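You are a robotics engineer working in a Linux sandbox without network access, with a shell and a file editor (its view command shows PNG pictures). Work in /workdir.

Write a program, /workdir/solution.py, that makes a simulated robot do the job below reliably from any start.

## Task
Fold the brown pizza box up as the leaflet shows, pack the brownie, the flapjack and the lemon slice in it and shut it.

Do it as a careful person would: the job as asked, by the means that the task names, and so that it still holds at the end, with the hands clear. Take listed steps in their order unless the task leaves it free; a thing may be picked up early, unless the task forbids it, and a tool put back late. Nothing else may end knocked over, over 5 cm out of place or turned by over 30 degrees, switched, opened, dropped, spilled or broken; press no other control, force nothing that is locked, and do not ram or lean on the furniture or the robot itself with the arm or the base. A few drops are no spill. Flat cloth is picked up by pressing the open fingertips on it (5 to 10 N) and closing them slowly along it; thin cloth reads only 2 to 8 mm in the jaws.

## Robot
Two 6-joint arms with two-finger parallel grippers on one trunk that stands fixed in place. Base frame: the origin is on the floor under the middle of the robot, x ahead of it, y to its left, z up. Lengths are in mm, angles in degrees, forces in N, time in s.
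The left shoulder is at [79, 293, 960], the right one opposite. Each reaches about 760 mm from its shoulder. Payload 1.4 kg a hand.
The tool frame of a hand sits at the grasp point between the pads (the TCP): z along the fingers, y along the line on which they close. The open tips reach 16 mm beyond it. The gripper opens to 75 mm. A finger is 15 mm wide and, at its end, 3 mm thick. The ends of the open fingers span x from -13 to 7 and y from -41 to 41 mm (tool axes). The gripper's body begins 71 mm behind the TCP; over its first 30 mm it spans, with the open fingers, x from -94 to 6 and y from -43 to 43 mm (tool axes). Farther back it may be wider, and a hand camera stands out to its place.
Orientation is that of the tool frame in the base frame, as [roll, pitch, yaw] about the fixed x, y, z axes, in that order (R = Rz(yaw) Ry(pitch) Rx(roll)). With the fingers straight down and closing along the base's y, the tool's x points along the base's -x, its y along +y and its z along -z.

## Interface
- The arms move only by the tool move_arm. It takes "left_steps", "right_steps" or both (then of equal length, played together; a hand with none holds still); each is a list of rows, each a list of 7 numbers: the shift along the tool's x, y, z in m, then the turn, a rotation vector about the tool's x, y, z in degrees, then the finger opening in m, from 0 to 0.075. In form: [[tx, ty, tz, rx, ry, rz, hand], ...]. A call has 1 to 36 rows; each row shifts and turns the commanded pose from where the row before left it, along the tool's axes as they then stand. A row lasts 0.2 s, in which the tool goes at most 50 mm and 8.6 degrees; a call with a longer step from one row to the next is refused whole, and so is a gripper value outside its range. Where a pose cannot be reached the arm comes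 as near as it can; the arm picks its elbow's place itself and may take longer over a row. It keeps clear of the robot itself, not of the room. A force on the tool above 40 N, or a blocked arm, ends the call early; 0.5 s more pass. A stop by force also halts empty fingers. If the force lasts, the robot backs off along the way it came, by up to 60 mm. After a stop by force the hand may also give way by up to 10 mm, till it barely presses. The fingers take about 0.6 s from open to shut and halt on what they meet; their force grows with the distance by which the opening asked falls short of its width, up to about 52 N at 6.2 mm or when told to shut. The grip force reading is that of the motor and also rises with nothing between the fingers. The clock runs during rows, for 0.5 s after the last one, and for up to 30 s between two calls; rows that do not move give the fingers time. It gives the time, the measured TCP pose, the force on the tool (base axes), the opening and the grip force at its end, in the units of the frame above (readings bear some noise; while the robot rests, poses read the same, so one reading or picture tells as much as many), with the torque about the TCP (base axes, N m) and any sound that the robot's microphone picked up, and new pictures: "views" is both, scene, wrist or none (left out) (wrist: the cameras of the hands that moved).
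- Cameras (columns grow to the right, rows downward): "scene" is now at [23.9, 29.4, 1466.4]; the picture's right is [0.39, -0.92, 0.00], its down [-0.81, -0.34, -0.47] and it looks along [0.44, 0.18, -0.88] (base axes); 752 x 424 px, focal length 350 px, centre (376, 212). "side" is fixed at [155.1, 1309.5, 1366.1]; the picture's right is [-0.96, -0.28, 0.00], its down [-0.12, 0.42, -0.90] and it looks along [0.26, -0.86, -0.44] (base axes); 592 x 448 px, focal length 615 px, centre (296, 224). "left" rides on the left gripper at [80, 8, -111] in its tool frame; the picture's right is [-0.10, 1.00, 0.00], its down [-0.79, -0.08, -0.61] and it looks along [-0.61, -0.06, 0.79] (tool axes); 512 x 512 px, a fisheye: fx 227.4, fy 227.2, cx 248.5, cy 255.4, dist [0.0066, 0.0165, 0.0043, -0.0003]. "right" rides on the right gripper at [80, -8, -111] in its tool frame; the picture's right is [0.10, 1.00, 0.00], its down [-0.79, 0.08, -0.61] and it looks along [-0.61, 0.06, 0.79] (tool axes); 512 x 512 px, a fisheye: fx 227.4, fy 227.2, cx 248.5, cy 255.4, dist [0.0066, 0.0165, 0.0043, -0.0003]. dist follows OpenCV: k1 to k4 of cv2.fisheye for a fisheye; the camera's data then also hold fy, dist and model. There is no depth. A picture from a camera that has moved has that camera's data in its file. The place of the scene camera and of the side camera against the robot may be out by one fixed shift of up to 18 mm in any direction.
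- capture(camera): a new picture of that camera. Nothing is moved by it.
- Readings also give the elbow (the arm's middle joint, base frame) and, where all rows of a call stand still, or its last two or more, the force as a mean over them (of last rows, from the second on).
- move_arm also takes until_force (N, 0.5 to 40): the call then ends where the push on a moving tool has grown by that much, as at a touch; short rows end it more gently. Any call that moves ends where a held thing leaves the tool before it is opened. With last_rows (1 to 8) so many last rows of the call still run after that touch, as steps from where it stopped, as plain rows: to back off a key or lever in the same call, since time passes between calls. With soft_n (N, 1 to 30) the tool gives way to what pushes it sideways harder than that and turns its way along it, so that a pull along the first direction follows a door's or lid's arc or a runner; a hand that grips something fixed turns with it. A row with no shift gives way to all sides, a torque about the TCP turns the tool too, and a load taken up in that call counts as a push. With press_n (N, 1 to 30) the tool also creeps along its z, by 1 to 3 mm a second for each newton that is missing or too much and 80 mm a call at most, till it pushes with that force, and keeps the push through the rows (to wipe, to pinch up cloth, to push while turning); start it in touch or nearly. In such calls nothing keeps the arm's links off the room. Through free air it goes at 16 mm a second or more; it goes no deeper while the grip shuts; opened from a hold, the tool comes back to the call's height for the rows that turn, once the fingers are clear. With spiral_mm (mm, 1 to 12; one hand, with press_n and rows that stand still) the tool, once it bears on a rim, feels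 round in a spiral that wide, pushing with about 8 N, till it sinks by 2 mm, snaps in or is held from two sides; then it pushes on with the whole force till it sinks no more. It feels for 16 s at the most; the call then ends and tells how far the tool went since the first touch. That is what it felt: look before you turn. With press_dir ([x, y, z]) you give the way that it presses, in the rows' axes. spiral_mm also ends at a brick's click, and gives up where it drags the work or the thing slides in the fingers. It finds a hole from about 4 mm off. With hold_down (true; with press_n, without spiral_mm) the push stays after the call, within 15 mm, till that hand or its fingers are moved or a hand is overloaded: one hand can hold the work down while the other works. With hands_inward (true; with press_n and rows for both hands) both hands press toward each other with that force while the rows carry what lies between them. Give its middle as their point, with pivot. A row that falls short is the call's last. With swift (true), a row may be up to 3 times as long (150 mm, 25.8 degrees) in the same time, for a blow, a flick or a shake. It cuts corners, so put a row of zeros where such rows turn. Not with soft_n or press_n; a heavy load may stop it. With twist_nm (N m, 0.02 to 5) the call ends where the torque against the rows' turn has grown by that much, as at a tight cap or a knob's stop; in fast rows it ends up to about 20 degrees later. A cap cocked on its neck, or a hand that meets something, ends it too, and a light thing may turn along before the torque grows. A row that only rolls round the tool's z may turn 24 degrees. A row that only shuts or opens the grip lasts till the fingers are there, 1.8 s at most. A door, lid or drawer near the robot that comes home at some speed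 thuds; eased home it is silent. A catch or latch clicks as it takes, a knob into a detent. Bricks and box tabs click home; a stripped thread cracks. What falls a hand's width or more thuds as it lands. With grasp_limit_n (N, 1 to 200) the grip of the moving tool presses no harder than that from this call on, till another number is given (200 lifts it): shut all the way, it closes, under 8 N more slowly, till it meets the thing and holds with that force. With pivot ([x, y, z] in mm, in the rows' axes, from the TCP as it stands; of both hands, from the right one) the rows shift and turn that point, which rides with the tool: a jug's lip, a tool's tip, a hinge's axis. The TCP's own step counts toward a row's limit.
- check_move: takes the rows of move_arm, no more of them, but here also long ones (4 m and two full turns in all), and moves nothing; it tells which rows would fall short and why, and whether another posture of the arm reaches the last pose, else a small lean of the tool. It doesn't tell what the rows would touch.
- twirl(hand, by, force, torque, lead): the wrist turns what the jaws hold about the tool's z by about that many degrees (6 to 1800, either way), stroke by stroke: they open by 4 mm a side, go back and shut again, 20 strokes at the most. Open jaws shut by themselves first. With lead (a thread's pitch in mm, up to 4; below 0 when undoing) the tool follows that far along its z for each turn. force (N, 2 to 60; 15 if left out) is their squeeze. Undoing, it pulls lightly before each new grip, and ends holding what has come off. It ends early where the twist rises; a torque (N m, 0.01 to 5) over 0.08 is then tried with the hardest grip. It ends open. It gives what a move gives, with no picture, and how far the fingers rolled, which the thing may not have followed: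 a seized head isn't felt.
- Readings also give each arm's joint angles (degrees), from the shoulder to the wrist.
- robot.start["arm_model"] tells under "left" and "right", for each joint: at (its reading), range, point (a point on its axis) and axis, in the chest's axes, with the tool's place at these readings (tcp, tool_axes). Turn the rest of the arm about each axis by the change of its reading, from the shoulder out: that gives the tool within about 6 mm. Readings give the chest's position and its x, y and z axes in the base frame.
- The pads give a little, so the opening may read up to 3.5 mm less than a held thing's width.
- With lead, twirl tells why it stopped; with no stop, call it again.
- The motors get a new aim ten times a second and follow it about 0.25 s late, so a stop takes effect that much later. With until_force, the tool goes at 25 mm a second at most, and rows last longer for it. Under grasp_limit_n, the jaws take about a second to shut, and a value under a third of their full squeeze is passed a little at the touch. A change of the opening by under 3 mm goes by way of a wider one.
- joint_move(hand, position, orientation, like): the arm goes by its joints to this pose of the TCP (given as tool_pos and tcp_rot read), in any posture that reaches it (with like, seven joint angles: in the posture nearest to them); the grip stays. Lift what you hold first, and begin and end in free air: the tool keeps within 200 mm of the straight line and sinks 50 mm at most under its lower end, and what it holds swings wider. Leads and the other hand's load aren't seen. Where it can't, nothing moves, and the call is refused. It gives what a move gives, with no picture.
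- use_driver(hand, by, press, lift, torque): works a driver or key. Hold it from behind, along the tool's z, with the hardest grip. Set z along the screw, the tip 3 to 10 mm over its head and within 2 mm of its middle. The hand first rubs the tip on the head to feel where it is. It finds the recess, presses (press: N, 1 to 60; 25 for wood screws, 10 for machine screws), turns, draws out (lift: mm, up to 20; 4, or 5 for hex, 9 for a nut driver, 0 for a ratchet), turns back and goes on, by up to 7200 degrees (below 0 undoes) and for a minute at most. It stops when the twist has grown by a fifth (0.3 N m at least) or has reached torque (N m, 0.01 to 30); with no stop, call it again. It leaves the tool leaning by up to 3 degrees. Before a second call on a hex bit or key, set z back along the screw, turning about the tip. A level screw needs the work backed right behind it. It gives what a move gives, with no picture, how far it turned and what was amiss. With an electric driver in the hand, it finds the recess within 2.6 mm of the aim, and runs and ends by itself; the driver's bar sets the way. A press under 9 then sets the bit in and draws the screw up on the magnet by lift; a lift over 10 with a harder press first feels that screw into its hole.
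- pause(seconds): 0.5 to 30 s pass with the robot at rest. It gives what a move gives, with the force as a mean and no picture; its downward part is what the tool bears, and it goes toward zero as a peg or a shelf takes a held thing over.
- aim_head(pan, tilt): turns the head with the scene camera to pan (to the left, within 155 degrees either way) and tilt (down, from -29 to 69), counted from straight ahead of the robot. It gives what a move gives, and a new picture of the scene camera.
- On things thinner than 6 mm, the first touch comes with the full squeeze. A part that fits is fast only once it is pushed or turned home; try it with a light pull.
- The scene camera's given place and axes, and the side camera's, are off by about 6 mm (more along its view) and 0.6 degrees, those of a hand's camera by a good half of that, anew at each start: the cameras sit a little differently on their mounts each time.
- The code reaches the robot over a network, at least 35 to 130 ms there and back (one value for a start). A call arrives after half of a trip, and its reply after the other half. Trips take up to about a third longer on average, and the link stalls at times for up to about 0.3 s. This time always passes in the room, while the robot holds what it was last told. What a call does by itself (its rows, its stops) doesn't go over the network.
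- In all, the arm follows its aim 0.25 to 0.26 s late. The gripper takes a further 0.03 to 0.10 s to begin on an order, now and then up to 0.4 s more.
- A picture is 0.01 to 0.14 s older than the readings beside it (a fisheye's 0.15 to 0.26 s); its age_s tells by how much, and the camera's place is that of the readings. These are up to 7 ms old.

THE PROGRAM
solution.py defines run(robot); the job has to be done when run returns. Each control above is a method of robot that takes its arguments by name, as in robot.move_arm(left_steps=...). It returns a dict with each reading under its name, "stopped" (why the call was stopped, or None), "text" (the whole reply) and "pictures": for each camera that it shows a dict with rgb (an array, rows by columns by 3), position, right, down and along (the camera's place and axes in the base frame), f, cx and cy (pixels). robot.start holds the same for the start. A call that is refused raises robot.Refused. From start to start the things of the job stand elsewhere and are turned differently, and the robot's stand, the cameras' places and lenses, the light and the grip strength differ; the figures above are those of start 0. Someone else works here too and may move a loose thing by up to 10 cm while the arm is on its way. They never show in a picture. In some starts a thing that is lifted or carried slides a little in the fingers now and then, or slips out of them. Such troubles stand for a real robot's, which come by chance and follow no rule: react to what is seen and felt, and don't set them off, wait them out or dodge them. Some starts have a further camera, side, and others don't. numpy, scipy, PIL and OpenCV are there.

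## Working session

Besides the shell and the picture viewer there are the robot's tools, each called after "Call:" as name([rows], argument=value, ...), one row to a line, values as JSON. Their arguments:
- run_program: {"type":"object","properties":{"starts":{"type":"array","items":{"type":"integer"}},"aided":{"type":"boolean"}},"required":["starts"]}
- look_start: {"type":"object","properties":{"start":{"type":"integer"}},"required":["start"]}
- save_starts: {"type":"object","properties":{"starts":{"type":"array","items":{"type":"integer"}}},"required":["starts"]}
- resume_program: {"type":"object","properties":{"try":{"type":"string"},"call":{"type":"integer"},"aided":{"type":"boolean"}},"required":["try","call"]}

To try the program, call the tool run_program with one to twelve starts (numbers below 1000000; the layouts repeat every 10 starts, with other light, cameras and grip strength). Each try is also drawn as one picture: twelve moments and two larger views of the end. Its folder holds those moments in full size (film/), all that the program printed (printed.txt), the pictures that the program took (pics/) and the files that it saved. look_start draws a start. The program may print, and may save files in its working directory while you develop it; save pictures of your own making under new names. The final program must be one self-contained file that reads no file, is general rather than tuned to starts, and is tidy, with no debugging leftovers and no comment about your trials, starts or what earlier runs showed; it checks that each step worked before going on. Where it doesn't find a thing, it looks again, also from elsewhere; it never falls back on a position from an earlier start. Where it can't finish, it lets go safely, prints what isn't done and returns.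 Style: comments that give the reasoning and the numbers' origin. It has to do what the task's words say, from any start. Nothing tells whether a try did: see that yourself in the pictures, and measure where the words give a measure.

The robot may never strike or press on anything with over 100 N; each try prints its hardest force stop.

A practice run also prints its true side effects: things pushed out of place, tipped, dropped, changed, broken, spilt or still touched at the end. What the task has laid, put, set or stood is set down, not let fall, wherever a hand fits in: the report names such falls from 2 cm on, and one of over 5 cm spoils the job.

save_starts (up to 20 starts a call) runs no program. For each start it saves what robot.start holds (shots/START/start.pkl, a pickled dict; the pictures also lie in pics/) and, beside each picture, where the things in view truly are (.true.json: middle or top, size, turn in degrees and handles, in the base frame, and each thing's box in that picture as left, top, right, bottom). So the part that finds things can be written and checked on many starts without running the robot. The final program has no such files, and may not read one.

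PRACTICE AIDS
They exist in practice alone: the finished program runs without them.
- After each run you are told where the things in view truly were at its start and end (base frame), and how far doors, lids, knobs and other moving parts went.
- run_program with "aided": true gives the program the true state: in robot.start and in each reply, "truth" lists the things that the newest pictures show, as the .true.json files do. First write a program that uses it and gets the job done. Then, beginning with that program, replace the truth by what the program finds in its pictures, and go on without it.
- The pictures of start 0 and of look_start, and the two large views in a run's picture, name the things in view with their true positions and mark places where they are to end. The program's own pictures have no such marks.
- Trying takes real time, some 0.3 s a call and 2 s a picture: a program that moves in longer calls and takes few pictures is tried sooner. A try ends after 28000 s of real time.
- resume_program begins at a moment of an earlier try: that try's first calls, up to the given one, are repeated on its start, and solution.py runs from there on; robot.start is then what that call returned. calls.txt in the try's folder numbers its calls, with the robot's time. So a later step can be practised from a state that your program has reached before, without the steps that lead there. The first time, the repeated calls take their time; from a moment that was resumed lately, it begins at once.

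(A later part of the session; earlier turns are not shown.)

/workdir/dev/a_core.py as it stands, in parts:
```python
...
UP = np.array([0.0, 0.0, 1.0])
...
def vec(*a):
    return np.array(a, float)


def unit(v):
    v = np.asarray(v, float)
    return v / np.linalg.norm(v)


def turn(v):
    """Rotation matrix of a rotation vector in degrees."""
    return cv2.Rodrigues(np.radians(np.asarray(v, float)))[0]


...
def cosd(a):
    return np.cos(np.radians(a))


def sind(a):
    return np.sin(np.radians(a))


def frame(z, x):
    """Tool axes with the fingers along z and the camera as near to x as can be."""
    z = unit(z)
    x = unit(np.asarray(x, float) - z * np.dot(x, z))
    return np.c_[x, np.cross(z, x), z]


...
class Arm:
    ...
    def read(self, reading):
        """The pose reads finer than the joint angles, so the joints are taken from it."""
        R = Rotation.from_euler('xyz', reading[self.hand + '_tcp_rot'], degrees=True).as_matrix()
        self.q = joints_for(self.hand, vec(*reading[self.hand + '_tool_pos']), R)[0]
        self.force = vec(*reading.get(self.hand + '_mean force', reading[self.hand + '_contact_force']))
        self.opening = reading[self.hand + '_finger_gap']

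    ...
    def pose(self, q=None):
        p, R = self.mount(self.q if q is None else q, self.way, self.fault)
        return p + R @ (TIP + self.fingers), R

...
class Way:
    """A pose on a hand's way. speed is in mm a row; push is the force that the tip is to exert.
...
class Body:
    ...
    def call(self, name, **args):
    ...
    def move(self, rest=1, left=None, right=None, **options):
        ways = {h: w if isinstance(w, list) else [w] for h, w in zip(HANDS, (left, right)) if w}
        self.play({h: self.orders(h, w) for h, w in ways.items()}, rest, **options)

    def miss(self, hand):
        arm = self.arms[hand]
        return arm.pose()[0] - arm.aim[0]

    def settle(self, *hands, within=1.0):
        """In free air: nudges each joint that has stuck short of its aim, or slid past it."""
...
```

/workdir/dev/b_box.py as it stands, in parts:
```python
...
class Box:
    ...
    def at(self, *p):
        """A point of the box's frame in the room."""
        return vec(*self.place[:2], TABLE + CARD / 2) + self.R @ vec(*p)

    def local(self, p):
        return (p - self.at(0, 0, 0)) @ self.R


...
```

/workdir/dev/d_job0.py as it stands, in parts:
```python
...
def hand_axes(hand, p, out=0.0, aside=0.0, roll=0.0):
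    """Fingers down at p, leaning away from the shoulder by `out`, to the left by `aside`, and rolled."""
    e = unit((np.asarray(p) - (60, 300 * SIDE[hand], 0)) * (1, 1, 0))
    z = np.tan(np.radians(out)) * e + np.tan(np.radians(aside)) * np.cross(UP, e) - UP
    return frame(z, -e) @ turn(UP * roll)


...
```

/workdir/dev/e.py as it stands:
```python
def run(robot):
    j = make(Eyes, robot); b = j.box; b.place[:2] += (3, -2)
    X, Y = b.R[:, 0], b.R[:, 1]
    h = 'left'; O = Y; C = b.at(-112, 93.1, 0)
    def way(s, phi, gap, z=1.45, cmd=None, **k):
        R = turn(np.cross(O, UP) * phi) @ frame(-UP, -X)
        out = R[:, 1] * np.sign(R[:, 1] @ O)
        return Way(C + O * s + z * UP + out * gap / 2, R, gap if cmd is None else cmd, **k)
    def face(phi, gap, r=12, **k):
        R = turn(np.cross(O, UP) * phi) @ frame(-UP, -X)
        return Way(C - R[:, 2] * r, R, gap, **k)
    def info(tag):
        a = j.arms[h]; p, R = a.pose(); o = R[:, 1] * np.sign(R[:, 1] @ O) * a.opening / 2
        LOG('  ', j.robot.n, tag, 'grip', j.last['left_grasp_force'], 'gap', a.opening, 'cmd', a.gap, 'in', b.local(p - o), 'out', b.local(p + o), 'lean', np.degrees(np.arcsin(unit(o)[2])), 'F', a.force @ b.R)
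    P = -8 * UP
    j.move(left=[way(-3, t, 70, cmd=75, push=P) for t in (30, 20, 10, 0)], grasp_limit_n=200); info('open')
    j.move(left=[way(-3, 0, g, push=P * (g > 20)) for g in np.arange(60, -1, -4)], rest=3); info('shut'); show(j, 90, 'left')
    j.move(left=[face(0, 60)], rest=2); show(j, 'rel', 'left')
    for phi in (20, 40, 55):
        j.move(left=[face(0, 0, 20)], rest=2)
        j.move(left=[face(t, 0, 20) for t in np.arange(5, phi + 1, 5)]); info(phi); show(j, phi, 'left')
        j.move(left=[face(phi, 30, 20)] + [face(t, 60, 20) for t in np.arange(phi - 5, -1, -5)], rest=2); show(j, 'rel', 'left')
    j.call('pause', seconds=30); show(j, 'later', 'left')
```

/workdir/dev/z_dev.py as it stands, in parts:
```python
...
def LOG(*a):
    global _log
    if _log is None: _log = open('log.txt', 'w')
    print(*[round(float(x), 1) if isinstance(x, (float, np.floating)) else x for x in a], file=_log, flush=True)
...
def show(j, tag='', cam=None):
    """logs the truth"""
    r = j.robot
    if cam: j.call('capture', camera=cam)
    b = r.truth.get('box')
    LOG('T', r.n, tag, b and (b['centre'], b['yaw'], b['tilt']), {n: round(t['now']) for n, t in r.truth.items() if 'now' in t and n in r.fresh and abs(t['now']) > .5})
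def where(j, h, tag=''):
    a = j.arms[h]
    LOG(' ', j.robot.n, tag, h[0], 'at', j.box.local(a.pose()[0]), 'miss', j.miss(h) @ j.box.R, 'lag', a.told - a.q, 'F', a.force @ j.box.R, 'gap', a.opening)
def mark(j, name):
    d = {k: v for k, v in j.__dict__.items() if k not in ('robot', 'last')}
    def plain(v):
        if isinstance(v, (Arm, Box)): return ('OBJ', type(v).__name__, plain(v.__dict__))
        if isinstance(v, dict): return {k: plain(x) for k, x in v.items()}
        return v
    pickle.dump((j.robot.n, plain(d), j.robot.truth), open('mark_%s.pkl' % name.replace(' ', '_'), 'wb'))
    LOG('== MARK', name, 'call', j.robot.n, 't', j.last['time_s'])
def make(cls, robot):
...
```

```bash
cd /workdir/dev; python3 - <<'EOF'
s=open('e.py').read()
i=s.index("    j.move(left=[face(0, 60)], rest=2); show")
s=s[:i]+'''    def rel(phi):
        j.move(left=[face(phi, 30, 20)] + [face(t, 60, 20) for t in np.arange(phi - 5, -1, -5)], rest=2); show(j, 'rel', 'left')
        j.move(left=[face(0, 0, 20)], rest=2)
    def go(a, c):
        j.move(left=[face(t, 0, 20) for t in np.linspace(a, c, int(abs(a - c) / 7) + 2)[1:]]); where(j, h, c)
    j.move(left=[face(0, 60, 20)], rest=2); show(j, 'rel', 'left'); j.move(left=[face(0, 0, 20)], rest=2)
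    go(0, 30); show(j, 'held', 'left'); rel(30)
    go(0, 30); j.call('pause', seconds=30); show(j, 'held 30 s', 'left'); rel(30)
    go(0, 30); j.call('pause', seconds=30); j.call('pause', seconds=30); show(j, 'held 60 s', 'left'); rel(30)
    for i in range(3): go(0, 30); go(30, -40); go(-40, 0)
    go(0, 30); show(j, 'flexed', 'left'); rel(30)
'''
open('e.py','w').write(s)
EOF
../mk -r 019 p45 e.py; ./dry
```

```text
resume 019_start4 call 60
dry ok {'left': np.float64(42.9), 'leftlag': np.float64(5.4)}/workdir/solution.py:25: RuntimeWarning: invalid value encountered in divide
  return v / np.linalg.norm(v)
```

Call:
resume_program(try="019_start4", call=60, aided=true)

```text
start 4: the program ran to its end; ended at 259 s after 38 calls; force stops 0; side effects: bake box left back ear is still touched; picture: runs/021_start4/film.png
truly, at the start (base frame, mm): brown pizza box middle [389.0, 133.0, 741.0], turned -11.0 degrees; brownie middle [327.0, -165.0, 750.0], turned 137.0 degrees; brown pizza box inside top [389.0, 135.0, 743.0], turned -11.0 degrees; flapjack middle [475.0, -177.0, 750.0], turned 128.0 degrees; lemon slice middle [594.0, -144.0, 750.0], turned 126.0 degrees; brown pizza box left side middle [273.0, 156.0, 741.0], turned to 0.0 degrees (shut 90.0, open 0.0); brown pizza box back wall middle [412.0, 254.0, 741.0], turned to -0.0 degrees (shut 90.0, open 0.0); brown pizza box left back ear middle [296.0, 276.0, 741.0], turned to 0.0 degrees (shut 90.0, open 0.0); brown pizza box right side middle [505.0, 110.0, 741.0], turned to 0.0 degrees (shut 90.0, open 0.0); brown pizza box front wall middle [365.0, 12.0, 741.0], turned to -0.0 degrees (shut 90.0, open 0.0); brown pizza box left front ear middle [249.0, 35.0, 741.0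], turned to -0.0 degrees (shut 90.0, open 0.0); brown pizza box right back ear middle [528.0, 230.0, 741.0], turned to 0.0 degrees (shut 90.0, open 0.0); brown pizza box wall top middle [359.0, -17.0, 741.0], turned to -0.0 degrees (shut 90.0, open 0.0); brown pizza box lid middle [435.0, 370.0, 741.0], turned to 0.0 degrees (shut 90.0, open 0.0); brown pizza box left lid wing middle [330.0, 394.0, 741.0], turned to 0.0 degrees (shut 90.0, open 0.0); brown pizza box inner wall middle [353.0, -46.0, 741.0], turned to -0.0 degrees (shut 90.0, open 0.0)
truly, at the end (base frame, mm): brown pizza box middle [394.0, 131.0, 742.0], turned -11.0 degrees; brownie middle [327.0, -165.0, 750.0], turned 137.0 degrees; brown pizza box inside top [394.0, 133.0, 743.0], turned -11.0 degrees; flapjack middle [475.0, -177.0, 750.0], turned 128.0 degrees; lemon slice middle [594.0, -144.0, 750.0], turned 126.0 degrees; brown pizza box left back ear middle [296.0, 246.0, 771.0], turned to 89.5 degrees (shut 90.0, open 0.0); brown pizza box left side middle [278.0, 155.0, 742.0], turned to -0.2 degrees (shut 90.0, open 0.0); brown pizza box back wall middle [418.0, 252.0, 742.0], turned to -0.0 degrees (shut 90.0, open 0.0); brown pizza box left lid wing middle [336.0, 393.0, 742.0], turned to 0.1 degrees (shut 90.0, open 0.0); brown pizza box lid middle [441.0, 368.0, 742.0], turned to 0.0 degrees (shut 90.0, open 0.0); brown pizza box left front ear middle [254.0, 35.0, 742.0], turned to 0.1 degrees (shut 90.0, open 0.0); brown pizza box right back ear middle [534.0, 228.0, 742.0], turned to 0.1 degrees (shut 90.0, open 0.0); brown pizza box front wall middle [369.0, 11.0, 742.0], turned to -0.0 degrees (shut 90.0, open 0.0); brown pizza box right side middle [509.0, 108.0, 742.0],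 turned to 0.0 degrees (shut 90.0, open 0.0); brown pizza box right lid wing middle [548.0, 350.0, 742.0], turned to 0.0 degrees (shut 90.0, open 0.0); brown pizza box wall top middle [363.0, -19.0, 742.0], turned to 0.0 degrees (shut 90.0, open 0.0)
truly, parts that move: brown pizza box left side turns from 90 (shut) to 0 (open) degrees: 0 at the start, -0.2 to 0.9 on the way, -0.2 at the end; brown pizza box back wall turns from 90 (shut) to 0 (open) degrees: -0 at the start, -0.2 to 0.1 on the way, -0 at the end; brown pizza box left back ear turns from 90 (shut) to 0 (open) degrees: 0 at the start, 0 to 119.5 on the way, 89.5 at the end; brown pizza box right side turns from 90 (shut) to 0 (open) degrees: 0 at the start, 0 to 0 on the way, 0 at the end; brown pizza box front wall turns from 90 (shut) to 0 (open) degrees: -0 at the start, -0 to 0.2 on the way, -0 at the end; brown pizza box left front ear turns from 90 (shut) to 0 (open) degrees: -0 at the start, -0 to 0.1 on the way, 0.1 at the end; brown pizza box right back ear turns from 90 (shut) to 0 (open) degrees: 0 at the start, 0 to 0.1 on the way, 0.1 at the end; brown pizza box wall top turns from 90 (shut) to 0 (open) degrees: -0 at the start, -0 to -0 on the way, 0 at the end
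```

```bash
cd /workdir; cat runs/021*/log.txt
```

```text
   61 open grip 0.0 gap 74.6 cmd 75.0 in [-117.7   89.     2. ] out [-117.7  163.6    2.5] lean 0.4 F [-4.   0.2 10.7]
   62 shut grip 48.6 gap 2.2 cmd 0.0 in [-116.6   91.9    3.1] out [-116.6   94.1    3.1] lean 0.7 F [0.4 2.3 2.5]
T 63 90 ([392.0, 131.0, 742.0], -11.0, 0) {'back ear-': 90}
T 65 rel ([392.0, 124.0, 741.0], -10.0, 0) {'back ear-': 50}
  67 30 l at [-111.3   80.5   22.6] miss [ 0.7 -2.6  5.3] lag [-0.   1.8 -0.2 -0.6  1.   1.1] F [-2.6  0.4  5. ] gap 2.0
T 68 held ([392.0, 129.0, 741.0], -12.0, 0) {'back ear-': 120}
T 70 rel ([392.0, 127.0, 741.0], -11.0, 0) {'back ear-': 61}
  72 30 l at [-112.7   79.5   18.3] miss [-0.7 -3.6  0.9] lag [-0.1  1.4 -0.8  0.6  1.5  1.1] F [-3.1  1.5  1.5] gap 2.3
T 74 held 30 s ([393.0, 127.0, 742.0], -12.0, 0) {'back ear-': 119}
T 76 rel ([393.0, 125.0, 741.0], -11.0, 0) {'back ear-': 70}
  78 30 l at [-113.5   79.7   18.3] miss [-1.5 -3.4  1. ] lag [-0.1  1.3 -0.8  0.4  1.5  1.2] F [-2.7  1.8  2.3] gap 2.2
T 81 held 60 s ([394.0, 126.0, 741.0], -12.0, 0) {'back ear-': 119}
T 83 rel ([394.0, 124.0, 742.0], -11.0, 0) {'back ear-': 70}
  85 30 l at [-112.6   80.1   19.1] miss [-0.6 -3.   1.8] lag [ 0.   1.2 -0.4 -0.1  1.4  1.1] F [-2.3  1.6  1.4] gap 2.0
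  86 -40 l at [-113.6  109.4   16. ] miss [-1.6  3.5  0.7] lag [ 0.3  1.1 -0.7  0.2 -1.2 -1.1] F [-2.2 -1.8  0.9] gap 2.0
  87 0 l at [-114.9   89.7   21.1] miss [-2.9 -3.4  1.1] lag [ 0.3 -0.6  0.3 -0.8  1.8  1. ] F [ 3.3 -0.4  0.9] gap 2.0
  88 30 l at [-113.3   80.5   19. ] miss [-1.3 -2.6  1.7] lag [ 0.1  1.3 -0.6  0.1  1.4  1.1] F [-3.5  1.3  1.7] gap 2.0
  89 -40 l at [-112.5  109.7   16.9] miss [-0.5  3.8  1.5] lag [ 0.1  1.4 -0.6  0.3 -1.5 -1.2] F [-1.7 -2.2  1.2] gap 2.0
  90 0 l at [-114.6   88.9   21.2] miss [-2.6 -4.2  1.2] lag [ 0.3 -0.5  0.2 -0.6  2.1  1.2] F [3.1 0.3 0.2] gap 2.0
  91 30 l at [-114.1   81.2   19.2] miss [-2.1 -1.9  1.9] lag [ 0.2  1.3 -0.6 -0.2  1.5  1.2] F [-2.2  0.8  3.7] gap 2.0
  92 -40 l at [-112.9  108.7   16.2] miss [-0.9  2.7  0.9] lag [ 0.1  1.1 -0.6  0.2 -1.2 -1.1] F [-1.8 -2.3  1.6] gap 2.0
  93 0 l at [-114.4   89.5   21.7] miss [-2.4 -3.6  1.7] lag [ 0.3 -0.5  0.4 -0.9  2.   1.3] F [2.7 0.6 0.3] gap 2.0
  94 30 l at [-114.4   81.2   19.4] miss [-2.4 -1.9  2.1] lag [ 0.2  1.4 -0.7 -0.1  1.5  1.1] F [-2.6  0.4  2.2] gap 2.0
T 95 flexed ([394.0, 129.0, 742.0], -11.0, 0) {'side-': 1, 'back ear-': 119}
T 97 rel ([394.0, 127.0, 742.0], -11.0, 0) {'back ear-': 70}
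```

```bash
cd /workdir/dev; cat > e.py <<'EOF'
def run(robot):
    j = make(Eyes, robot); b = j.box
    j.call('aim_head', pan=12, tilt=58)
    X, Y = b.R[:, 0], b.R[:, 1]
    h = 'left'; O = X; C = b.at(91.6, 20, 0)
    def way(s, phi, gap, z=1.45, cmd=None, **k):
        R = turn(np.cross(O, UP) * phi) @ frame(-UP, Y)
        out = R[:, 1] * np.sign(R[:, 1] @ O)
        return Way(C + O * s + z * UP + out * gap / 2, R, gap if cmd is None else cmd, **k)
    def info(tag):
        a = j.arms[h]; p, R = a.pose(); o = R[:, 1] * np.sign(R[:, 1] @ O) * a.opening / 2
        LOG('  ', j.robot.n, tag, 'grip', j.last['left_grasp_force'], 'gap', a.opening, 'cmd', a.gap, 'in', b.local(p - o), 'out', b.local(p + o), 'lean', np.degrees(np.arcsin(unit(o)[2])), 'F', a.force @ b.R)
    j.move(left=[way(-16, -4, 75, 60, free=True)])
    for limit, lean0, rate in ((8, -1.5, 7), (8, -1.5, 7), (8, -1.5, 7)):
        LOG('try', limit, lean0, rate)
        j.move(left=[way(-16, -4, 75, 30), way(-16, -4, 75, 11, speed=12)], grasp_limit_n=200); j.settle(h)
        j.move(left=[way(-16, -4, 75, -1, speed=3), way(-16, -4, 75, 3.5, push=-13 * UP)]); info('press')
        P = -13 * UP
        j.move(left=[way(-16 + i * .8, -4 + i * .3, 75 - i * 12 / 6, max(1.45, 3.5 - i * .5), push=P - 1.5 * O) for i in range(1, 7)]); info('pinch0')
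        j.move(left=[way(-9, t, 61, cmd=50, push=P - O) for t in np.linspace(-2, lean0, 2)], grasp_limit_n=limit, rest=2); info('pinch')
        j.move(left=[way(-8 + t / 15, t, 58, 1, cmd=50, push=P) for t in np.arange(rate - .5, 36.1, rate - .1)], rest=0); info('up'); show(j, 'up', 'left')
        j.move(left=[way(-5, 35, 60, 10, cmd=75)], grasp_limit_n=200, rest=2); show(j, 'open', 'left')
        if j.robot.truth['side+']['now'] > 25: break
    mark(j, 'a')
EOF
../mk -r 006 cal e.py; ./dry
```

```text
resume 006_start4 call 27
dry ok {'left': np.float64(17.3), 'leftlag': np.float64(8.5)}
```

Call:
resume_program(try="006_start4", call=27, aided=true)

```text
start 4: the program ran to its end; ended at 105 s after 35 calls; force stops 0; side effects: bake box is still touched; picture: runs/022_start4/film.png
truly, at the start (base frame, mm): brown pizza box middle [389.0, 133.0, 741.0], turned -11.0 degrees; brownie middle [327.0, -165.0, 750.0], turned 137.0 degrees; brown pizza box inside top [389.0, 135.0, 743.0], turned -11.0 degrees; flapjack middle [475.0, -177.0, 750.0], turned 128.0 degrees; lemon slice middle [594.0, -144.0, 750.0], turned 126.0 degrees; brown pizza box left side middle [273.0, 156.0, 741.0], turned to 0.0 degrees (shut 90.0, open 0.0); brown pizza box back wall middle [412.0, 254.0, 741.0], turned to -0.0 degrees (shut 90.0, open 0.0); brown pizza box left back ear middle [296.0, 276.0, 741.0], turned to 0.0 degrees (shut 90.0, open 0.0); brown pizza box right side middle [505.0, 110.0, 741.0], turned to 0.0 degrees (shut 90.0, open 0.0); brown pizza box front wall middle [365.0, 12.0, 741.0], turned to -0.0 degrees (shut 90.0, open 0.0); brown pizza box left front ear middle [249.0, 35.0, 741.0], turned to -0.0 degrees (shut 90.0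, open 0.0); brown pizza box right back ear middle [528.0, 230.0, 741.0], turned to 0.0 degrees (shut 90.0, open 0.0); brown pizza box wall top middle [359.0, -17.0, 741.0], turned to -0.0 degrees (shut 90.0, open 0.0); brown pizza box lid middle [435.0, 370.0, 741.0], turned to 0.0 degrees (shut 90.0, open 0.0); brown pizza box left lid wing middle [330.0, 394.0, 741.0], turned to 0.0 degrees (shut 90.0, open 0.0); brown pizza box inner wall middle [353.0, -46.0, 741.0], turned to -0.0 degrees (shut 90.0, open 0.0)
truly, at the end (base frame, mm): brown pizza box middle [387.0, 134.0, 741.0], turned -11.0 degrees; brownie middle [327.0, -165.0, 750.0], turned 137.0 degrees; brown pizza box inside top [388.0, 135.0, 743.0], turned -11.0 degrees; flapjack middle [475.0, -177.0, 750.0], turned 128.0 degrees; lemon slice middle [594.0, -144.0, 750.0], turned 126.0 degrees; brown pizza box right side middle [503.0, 111.0, 742.0], turned to 0.1 degrees (shut 90.0, open 0.0); brown pizza box right back ear middle [527.0, 231.0, 742.0], turned to 0.1 degrees (shut 90.0, open 0.0); brown pizza box right front ear middle [479.0, -9.0, 742.0], turned to 0.0 degrees (shut 90.0, open 0.0); brown pizza box back wall middle [411.0, 255.0, 742.0], turned to 0.0 degrees (shut 90.0, open 0.0); brown pizza box front wall middle [363.0, 13.0, 742.0], turned to 0.1 degrees (shut 90.0, open 0.0); brown pizza box wall top middle [358.0, -17.0, 742.0], turned to -0.0 degrees (shut 90.0, open 0.0); brown pizza box left side middle [272.0, 157.0, 742.0], turned to 0.0 degrees (shut 90.0, open 0.0); brown pizza box right lid wing middle [541.0, 353.0, 742.0], turned to 0.0 degrees (shut 90.0, open 0.0); brown pizza box inner wall middle [352.0, -45.0, 742.0], turned to -0.0 degrees (shut 90.0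, open 0.0); leaflet middle [744.0, 141.0, 873.0], turned -88.0 degrees; brown pizza box lid middle [434.0, 370.0, 742.0], turned to -0.0 degrees (shut 90.0, open 0.0)
truly, parts that move: brown pizza box left side turns from 90 (shut) to 0 (open) degrees: 0 at the start, 0 to 0 on the way, 0 at the end; brown pizza box back wall turns from 90 (shut) to 0 (open) degrees: -0 at the start, -0 to 0.1 on the way, 0 at the end; brown pizza box left back ear turns from 90 (shut) to 0 (open) degrees: 0 at the start, 0 to 0 on the way, 0 at the end; brown pizza box right side turns from 90 (shut) to 0 (open) degrees: 0 at the start, 0 to 1.4 on the way, 0.1 at the end; brown pizza box front wall turns from 90 (shut) to 0 (open) degrees: -0 at the start, -0 to 0.1 on the way, 0.1 at the end; brown pizza box left front ear turns from 90 (shut) to 0 (open) degrees: -0 at the start, -0 to -0 on the way, -0 at the end; brown pizza box right back ear turns from 90 (shut) to 0 (open) degrees: 0 at the start, 0 to 0.1 on the way, 0.1 at the end; brown pizza box wall top turns from 90 (shut) to 0 (open) degrees: -0 at the start, -0 to -0 on the way, -0 at the end
```

```bash
cd /workdir; cat runs/022*/log.txt
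```

```text
try 8 -1.5 7
   34 press grip 0.1 gap 74.6 cmd 75.0 in [74.4 18.6  7.5] out [148.8  19.1   1.8] lean -4.3 F [-1.5  0.8 11. ]
   35 pinch0 grip 4.9 gap 63.7 cmd 63.0 in [80.9 18.   3.3] out [144.6  18.2   1.5] lean -1.7 F [ 5.9 -1.6 12.8]
   36 pinch grip 6.8 gap 59.1 cmd 50.0 in [84.7 17.9  3.5] out [143.8  18.1   2.6] lean -0.9 F [ 6.1 -1.1 13.4]
   37 up grip 0.1 gap 51.4 cmd 50.0 in [79.6 19.   1.9] out [122.9  18.7  29.5] lean 32.6 F [ 1.1 -0.7 13.9]
T 38 up ([388.0, 133.0, 741.0], -11.0, 0) {}
T 40 open ([387.0, 134.0, 741.0], -11.0, 0) {}
try 8 -1.5 7
   45 press grip 0.1 gap 75.1 cmd 75.0 in [76.8 19.7  6.4] out [151.7  20.4   1.6] lean -3.6 F [-1.7  0.2 10.2]
   46 pinch0 grip 0.1 gap 62.2 cmd 63.0 in [81.3 18.3  3.5] out [143.5  18.6   1.5] lean -1.9 F [ 8.1 -1.9 13.2]
   47 pinch grip 7.9 gap 60.7 cmd 50.0 in [81.8 18.5  3.4] out [142.5  18.8   2.1] lean -1.3 F [ 5.1 -0.7 12.5]
   48 up grip 0.2 gap 54.2 cmd 50.0 in [77.6 19.1  1.8] out [123.5  18.7  30.7] lean 32.2 F [ 0.7 -1.4 16.2]
T 49 up ([387.0, 134.0, 741.0], -11.0, 0) {}
T 51 open ([387.0, 134.0, 741.0], -11.0, 0) {}
try 8 -1.5 7
   56 press grip 0.0 gap 74.5 cmd 75.0 in [76.8 19.7  6.8] out [151.2  19.6   1.8] lean -3.9 F [ 0.7 -1.1 10.7]
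   57 pinch0 grip 0.0 gap 62.6 cmd 63.0 in [81.  18.6  3.6] out [143.6  18.3   1.4] lean -2.0 F [ 3.1  0.4 13.3]
   58 pinch grip 6.9 gap 60.6 cmd 50.0 in [82.1 18.6  3.5] out [142.7  18.4   2.2] lean -1.3 F [ 6.4 -0.8 12.7]
   59 up grip 0.1 gap 51.8 cmd 50.0 in [77.2 19.4  1.4] out [121.3  19.   28.5] lean 31.6 F [ 0.2  0.  14.9]
T 60 up ([387.0, 134.0, 741.0], -11.0, 0) {}
T 62 open ([387.0, 134.0, 741.0], -11.0, 0) {}
== MARK a call 62 t 105.1
```

```bash
cd /workdir/dev; cat > e.py <<'EOF'
def run(robot):
    j = make(Eyes, robot); b = j.box
    j.call('aim_head', pan=12, tilt=58)
    X, Y = b.R[:, 0], b.R[:, 1]
    y0 = 20; O = X; C = b.at(91.6, y0, 0); h = 'left'
    def info(tag):
        a = j.arms[h]; p, R = a.pose(); o = R[:, 1] * np.sign(R[:, 1] @ O) * a.opening / 2
        LOG('  ', j.robot.n, tag, 'gap', a.opening, 'out', b.local(p + o), 'miss', j.miss(h) @ b.R, 'lean', np.degrees(np.arcsin(unit(o)[2])), 'F', a.force @ b.R, 'lag', a.told - a.q)
    ph = b.at(-65, 0, 1.5); Rh = hand_axes('right', ph, 18); ph = ph - Rh @ vec(7, 0, 0)
    j.move(right=[Way(ph + 60 * UP, Rh, 0, free=True), Way(ph + 8 * UP, Rh, speed=12)]); j.settle('right')
    j.move(right=[Way(ph - 4 * UP, Rh, speed=3), Way(ph, Rh, push=-14 * UP)]); where(j, 'right')
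    def arc(t, r=53.2, dz=-1.5, F=0.0, T=0.0, lean=-6, gap=75, **k):
        R = turn(np.cross(O, UP) * lean) @ frame(-UP, Y); c = R[:, 1] * np.sign(R[:, 1] @ O) * gap / 2
        d = O * cosd(t) + UP * sind(t); n = UP * cosd(t) - O * sind(t)
        return Way(C + r * d + dz * UP - c, R, gap, push=-F * d + T * n, **{'speed': 4, **k})
    j.move(left=[arc(0, 59, 50, free=True, speed=35, lean=0), arc(0, 59, 8, speed=12)]); j.settle('left'); info('hover')
    j.move(left=[arc(0, 59, -4), arc(0, 59, -1.5, 0, -4)]); info('down')
    j.move(left=[arc(0, F=3, T=-4), arc(0, F=6.5, T=-3)], right=[Way(ph, Rh, push=-14 * UP + 1.5 * X), Way(ph, Rh, push=-14 * UP + 3 * X)]); info('push'); where(j, 'right'); show(j, 'touch', 'left')
    mark(j, 'touch')
    for a0, a1 in ((0, 9), (9, 24), (24, 45)):
        j.move(left=[arc(t, T=min(t / 5.5, 1.1 + t / 12), F=6.5 if t < 24 else 6.5 - (t - 24) / 6) for t in np.arange(a0 + 3, a1 + 1, 3)]); info(a1); show(j, a1, 'left')
    mark(j, 'up')
    j.move(left=[arc(10, 62, speed=8)], right=Way(ph, Rh, push=-14 * UP)); show(j, 'released', 'left')
    mark(j, 'rel')
EOF
../mk -r 006 cal e.py; ./dry
```

```text
resume 006_start4 call 27
dry ok {'right': np.float64(17.3), 'rightlag': np.float64(3.9), 'left': np.float64(18.6), 'leftlag': np.float64(11.2)}
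```

Call:
resume_program(try="006_start4", call=27, aided=true)

```text
start 4: the program ran to its end; ended at 85 s after 21 calls; force stops 0; side effects: bake box is still touched; picture: runs/023_start4/film.png
truly, at the start (base frame, mm): brown pizza box middle [389.0, 133.0, 741.0], turned -11.0 degrees; brownie middle [327.0, -165.0, 750.0], turned 137.0 degrees; brown pizza box inside top [389.0, 135.0, 743.0], turned -11.0 degrees; flapjack middle [475.0, -177.0, 750.0], turned 128.0 degrees; lemon slice middle [594.0, -144.0, 750.0], turned 126.0 degrees; brown pizza box left side middle [273.0, 156.0, 741.0], turned to 0.0 degrees (shut 90.0, open 0.0); brown pizza box back wall middle [412.0, 254.0, 741.0], turned to -0.0 degrees (shut 90.0, open 0.0); brown pizza box left back ear middle [296.0, 276.0, 741.0], turned to 0.0 degrees (shut 90.0, open 0.0); brown pizza box right side middle [505.0, 110.0, 741.0], turned to 0.0 degrees (shut 90.0, open 0.0); brown pizza box front wall middle [365.0, 12.0, 741.0], turned to -0.0 degrees (shut 90.0, open 0.0); brown pizza box left front ear middle [249.0, 35.0, 741.0], turned to -0.0 degrees (shut 90.0, open 0.0); brown pizza box right back ear middle [528.0, 230.0, 741.0], turned to 0.0 degrees (shut 90.0, open 0.0); brown pizza box wall top middle [359.0, -17.0, 741.0], turned to -0.0 degrees (shut 90.0, open 0.0); brown pizza box lid middle [435.0, 370.0, 741.0], turned to 0.0 degrees (shut 90.0, open 0.0); brown pizza box left lid wing middle [330.0, 394.0, 741.0], turned to 0.0 degrees (shut 90.0, open 0.0); brown pizza box inner wall middle [353.0, -46.0, 741.0], turned to -0.0 degrees (shut 90.0, open 0.0)
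truly, at the end (base frame, mm): brown pizza box middle [388.0, 133.0, 741.0], turned -11.0 degrees; brownie middle [327.0, -165.0, 750.0], turned 137.0 degrees; brown pizza box inside top [389.0, 135.0, 743.0], turned -11.0 degrees; flapjack middle [475.0, -177.0, 750.0], turned 128.0 degrees; lemon slice middle [594.0, -144.0, 750.0], turned 126.0 degrees; brown pizza box right side middle [504.0, 111.0, 742.0], turned to 0.0 degrees (shut 90.0, open 0.0); brown pizza box left side middle [272.0, 156.0, 742.0], turned to 0.1 degrees (shut 90.0, open 0.0); brown pizza box right back ear middle [527.0, 231.0, 742.0], turned to 0.1 degrees (shut 90.0, open 0.0); brown pizza box left front ear middle [249.0, 35.0, 742.0], turned to 0.0 degrees (shut 90.0, open 0.0); brown pizza box left back ear middle [296.0, 276.0, 742.0], turned to 0.1 degrees (shut 90.0, open 0.0); brown pizza box front wall middle [365.0, 12.0, 742.0], turned to 0.0 degrees (shut 90.0, open 0.0); brown pizza box back wall middle [412.0, 254.0, 741.0], turned to 0.0 degrees (shut 90.0, open 0.0); brown pizza box right front ear middle [481.0, -10.0, 742.0], turned to 0.1 degrees (shut 90.0, open 0.0); brown pizza box wall top middle [359.0, -17.0, 742.0], turned to -0.0 degrees (shut 90.0, open 0.0); brown pizza box inner wall middle [353.0, -46.0, 742.0], turned to -0.0 degrees (shut 90.0, open 0.0); leaflet middle [744.0, 141.0, 873.0], turned -88.0 degrees
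truly, parts that move: brown pizza box left side turns from 90 (shut) to 0 (open) degrees: 0 at the start, 0 to 0.1 on the way, 0.1 at the end; brown pizza box back wall turns from 90 (shut) to 0 (open) degrees: -0 at the start, -0 to 0.1 on the way, 0 at the end; brown pizza box left back ear turns from 90 (shut) to 0 (open) degrees: 0 at the start, 0 to 0.1 on the way, 0.1 at the end; brown pizza box right side turns from 90 (shut) to 0 (open) degrees: 0 at the start, 0 to 0 on the way, 0 at the end; brown pizza box front wall turns from 90 (shut) to 0 (open) degrees: -0 at the start, -0 to -0 on the way, 0 at the end; brown pizza box left front ear turns from 90 (shut) to 0 (open) degrees: -0 at the start, -0 to -0 on the way, 0 at the end; brown pizza box right back ear turns from 90 (shut) to 0 (open) degrees: 0 at the start, 0 to 0.1 on the way, 0.1 at the end; brown pizza box wall top turns from 90 (shut) to 0 (open) degrees: -0 at the start, -0 to -0 on the way, -0 at the end
```

```bash
cd /workdir; cat runs/023*/log.txt
```

```text
  33  r at [-67.    1.5   4.5] miss [-4.2 -4.8  0.8] lag [ 0.1  4.3  1.4  2.4 -0.6  0. ] F [ 0.2  0.5 10.4] gap 0.0
   # 34 ['the left forearm leant on something, up to 7 N']
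   # 35 ['the left forearm leant on something, up to 15 N']
   # 36 ['the left forearm leant on something, up to 22 N']
   # 37 ['the left forearm leant on something, up to 27 N']
   37 hover gap 75.3 out [155.7  20.9  16.9] miss [4.8 0.9 8.1] lean -4.8 F [-11.4   4.6   7.6] lag [ 0.8  6.4  1.4 -0.9  0.7  0.7]
   # 38 ['the left forearm leant on something, up to 27 N']
   38 down gap 75.3 out [156.4  21.8  14.5] miss [ 5.6  1.6 15. ] lean -4.4 F [-0.6  1.2  2.5] lag [ 0.7  2.1  0.3 -0.1 -0.2  0.4]
   # 39 ['the left forearm leant on something, up to 15 N']
   39 push gap 75.3 out [141.6  24.1   5. ] miss [-3.4  3.8  6.7] lean -6.3 F [10.8 -0.5  5.2] lag [ 0.7  1.7  2.5  6.8 -3.   1.6]
  39  r at [-63.4   0.8   4.3] miss [-0.6 -5.5  0.6] lag [-0.4  4.1  1.3  0.9  2.9 -0.6] F [-1.6 -1.5 11.6] gap 0.0
T 40 touch ([389.0, 133.0, 741.0], -11.0, 0) {}
== MARK touch call 40 t 77.5
   41 9 gap 75.3 out [110.1  25.9   7.1] miss [-33.5   5.1   4.7] lean -12.9 F [ 7.6 -1.   1. ] lag [ 0.4  0.   0.6  4.1 -1.2  1. ]
T 42 9 ([388.0, 133.0, 741.0], -11.0, 0) {}
   43 24 gap 75.3 out [78.1 30.5  9.6] miss [-60.3   9.1  -2.1] lean -19.2 F [ 6.1 -1.5 -1.7] lag [ 0.4 -1.3  0.6  0.7 -0.6  0.8]
T 44 24 ([388.0, 133.0, 741.0], -11.0, 0) {}
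   45 45 gap 75.3 out [81.8 28.2 26.3] miss [-46.2   7.   -3.3] lean -16.2 F [ 6.9 -1.6 -1.4] lag [ 0.4 -1.8  0.6 -0.6 -0.3  0.6]
T 46 45 ([388.0, 133.0, 741.0], -11.0, 0) {}
== MARK up call 46 t 83.4
   # 47 ['the left forearm leant on something, up to 10 N']
T 48 released ([388.0, 133.0, 741.0], -11.0, 0) {}
== MARK rel call 48 t 85.3
```

```bash
cd /workdir; ls; ls dev runs; wc -l dev/*.py; cat mk; cat dev/dry; cat dev/vw
```

```text
__pycache__
dev
mk
pics
runs
shots
solution.py
start0
tmp
dev:
a_core.py
b_box.py
base0.py
c_see.py
d_job0.py
dry
e.py
geo.py
kin.py
kin0.py
o1.py
o2.py
o3.py
o4.py
t1.py
t2.py
t3.py
t4.py
util.py
vw
z_dev.py

runs:
002_start0
003_start0
004_start3
004_start4
005_start4
006_start4
007_start4
008_start4
009_start4
010_start4
011_start4
012_start4
013_start4
014_start4
015_start4
016_start4
017_start4
018_start4
019_start4
020_start4
021_start4
022_start4
023_start4
  271 dev/a_core.py
   90 dev/b_box.py
   19 dev/base0.py
  140 dev/c_see.py
   76 dev/d_job0.py
   24 dev/e.py
   27 dev/geo.py
   54 dev/kin.py
   15 dev/kin0.py
   22 dev/o1.py
   66 dev/o2.py
   32 dev/o3.py
   14 dev/o4.py
   14 dev/t1.py
   25 dev/t2.py
   28 dev/t3.py
   12 dev/t4.py
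   34 dev/util.py
   58 dev/z_dev.py
 1021 total
#!/usr/bin/env python3
# mk [-r RUN MARK] files... : joins dev files into solution.py
import sys,pickle,base64,py_compile,glob
a=sys.argv[1:]; res=None
if a[0]=='-r':
    f=glob.glob(f'/workdir/runs/{a[1]}*/mark_{a[2]}.pkl')[0]; b=open(f,'rb').read(); res=base64.b64encode(b).decode(); print('resume',f.split('/')[3],'call',pickle.loads(b)[0]); a=a[3:]
s=''.join(open('/workdir/dev/'+f).read() for f in ['a_core.py','b_box.py','c_see.py','d_job0.py']+a[:-1]+['z_dev.py']+a[-1:])
s+='\nRESUME = %r\n'%res
open('/workdir/solution.py','w').write(s); py_compile.compile('/workdir/solution.py',doraise=True)
#!/usr/bin/env python3
# runs solution.py against a robot that is always where it was aimed
import sys,os,pickle; sys.path.insert(0,'/workdir'); os.chdir('/workdir/tmp')
import solution as S, numpy as np
st=pickle.load(open('/workdir/shots/4/start.pkl','rb'))
class Rb:
    start=st; Refused=Exception
rooms={}
def call(self,name,**a):
    self.robot.n+=1
    for h,arm in self.arms.items():
        arm.q=arm.aim_q+S.PLAY*arm.way; arm.opening=arm.gap
    return {**st,'stopped':None}
S.Body.call=call
o=S.Arm.order
def order(self,p,R,push):
    r=self.solve(p,R)[1]; rooms[self.hand]=min(rooms.get(self.hand,99),r); q=o(self,p,R,push)
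    rooms[self.hand+'lag']=max(rooms.get(self.hand+'lag',0),abs(q-self.aim_q).max()); return q
S.Arm.order=order
S.run(Rb()); print('dry ok',{k:round(v,1) for k,v in rooms.items()})
#!/usr/bin/env python3
# vw RUN [-c x0,y0,x1,y1] [-k scale] [-n cols] names|all|cam : sheet of a run's pictures
import sys,glob,os,cv2,numpy as np
a=sys.argv[1:]; run=sorted(glob.glob('/workdir/runs/*'))[-1] if a[0]=='.' else sorted(glob.glob(f'/workdir/runs/{a[0]}*'))[-1]; a=a[1:]
crop=None;k=1;n=3
while a and a[0][0]=='-':
    if a[0]=='-c': crop=list(map(int,a[1].split(',')))
    if a[0]=='-k': k=float(a[1])
    if a[0]=='-n': n=int(a[1])
    a=a[2:]
fs=[]
for x in a: fs+=sorted(glob.glob(f'{run}/film/*.png')) if x=='film' else sorted(glob.glob(f'{run}/pics/{int(x):03d}_*.png')) if x.isdigit() else [f for f in sorted(glob.glob(f'{run}/pics/*{x}*.png')) if '/000_' not in f]
ims=[]
for f in fs:
    im=cv2.imread(f)
    if 'left' in f or 'right' in f: im=im[::-1,::-1]
    if crop: im=im[crop[1]:crop[3],crop[0]:crop[2]]
    im=cv2.resize(np.ascontiguousarray(im),None,fx=k,fy=k,interpolation=cv2.INTER_CUBIC if k>1 else cv2.INTER_AREA)
    im=(255*(im/max(np.percentile(im,99),1)).clip(0,1)**.8).astype(np.uint8)
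    cv2.putText(im,os.path.basename(f)[:-4],(3,14),0,.5,(0,255,255),1); ims.append(im)
H=max(i.shape[0] for i in ims);W=max(i.shape[1] for i in ims)
ims=[np.pad(i,((0,H-i.shape[0]),(0,W-i.shape[1]),(0,0))) for i in ims]; n=min(n,len(ims))
while len(ims)%n: ims.append(ims[0]*0)
cv2.imwrite('/workdir/tmp/a.png',np.vstack([np.hstack(ims[i:i+n]) for i in range(0,len(ims),n)])); print(run,[os.path.basename(f)[:-4] for f in fs])
```

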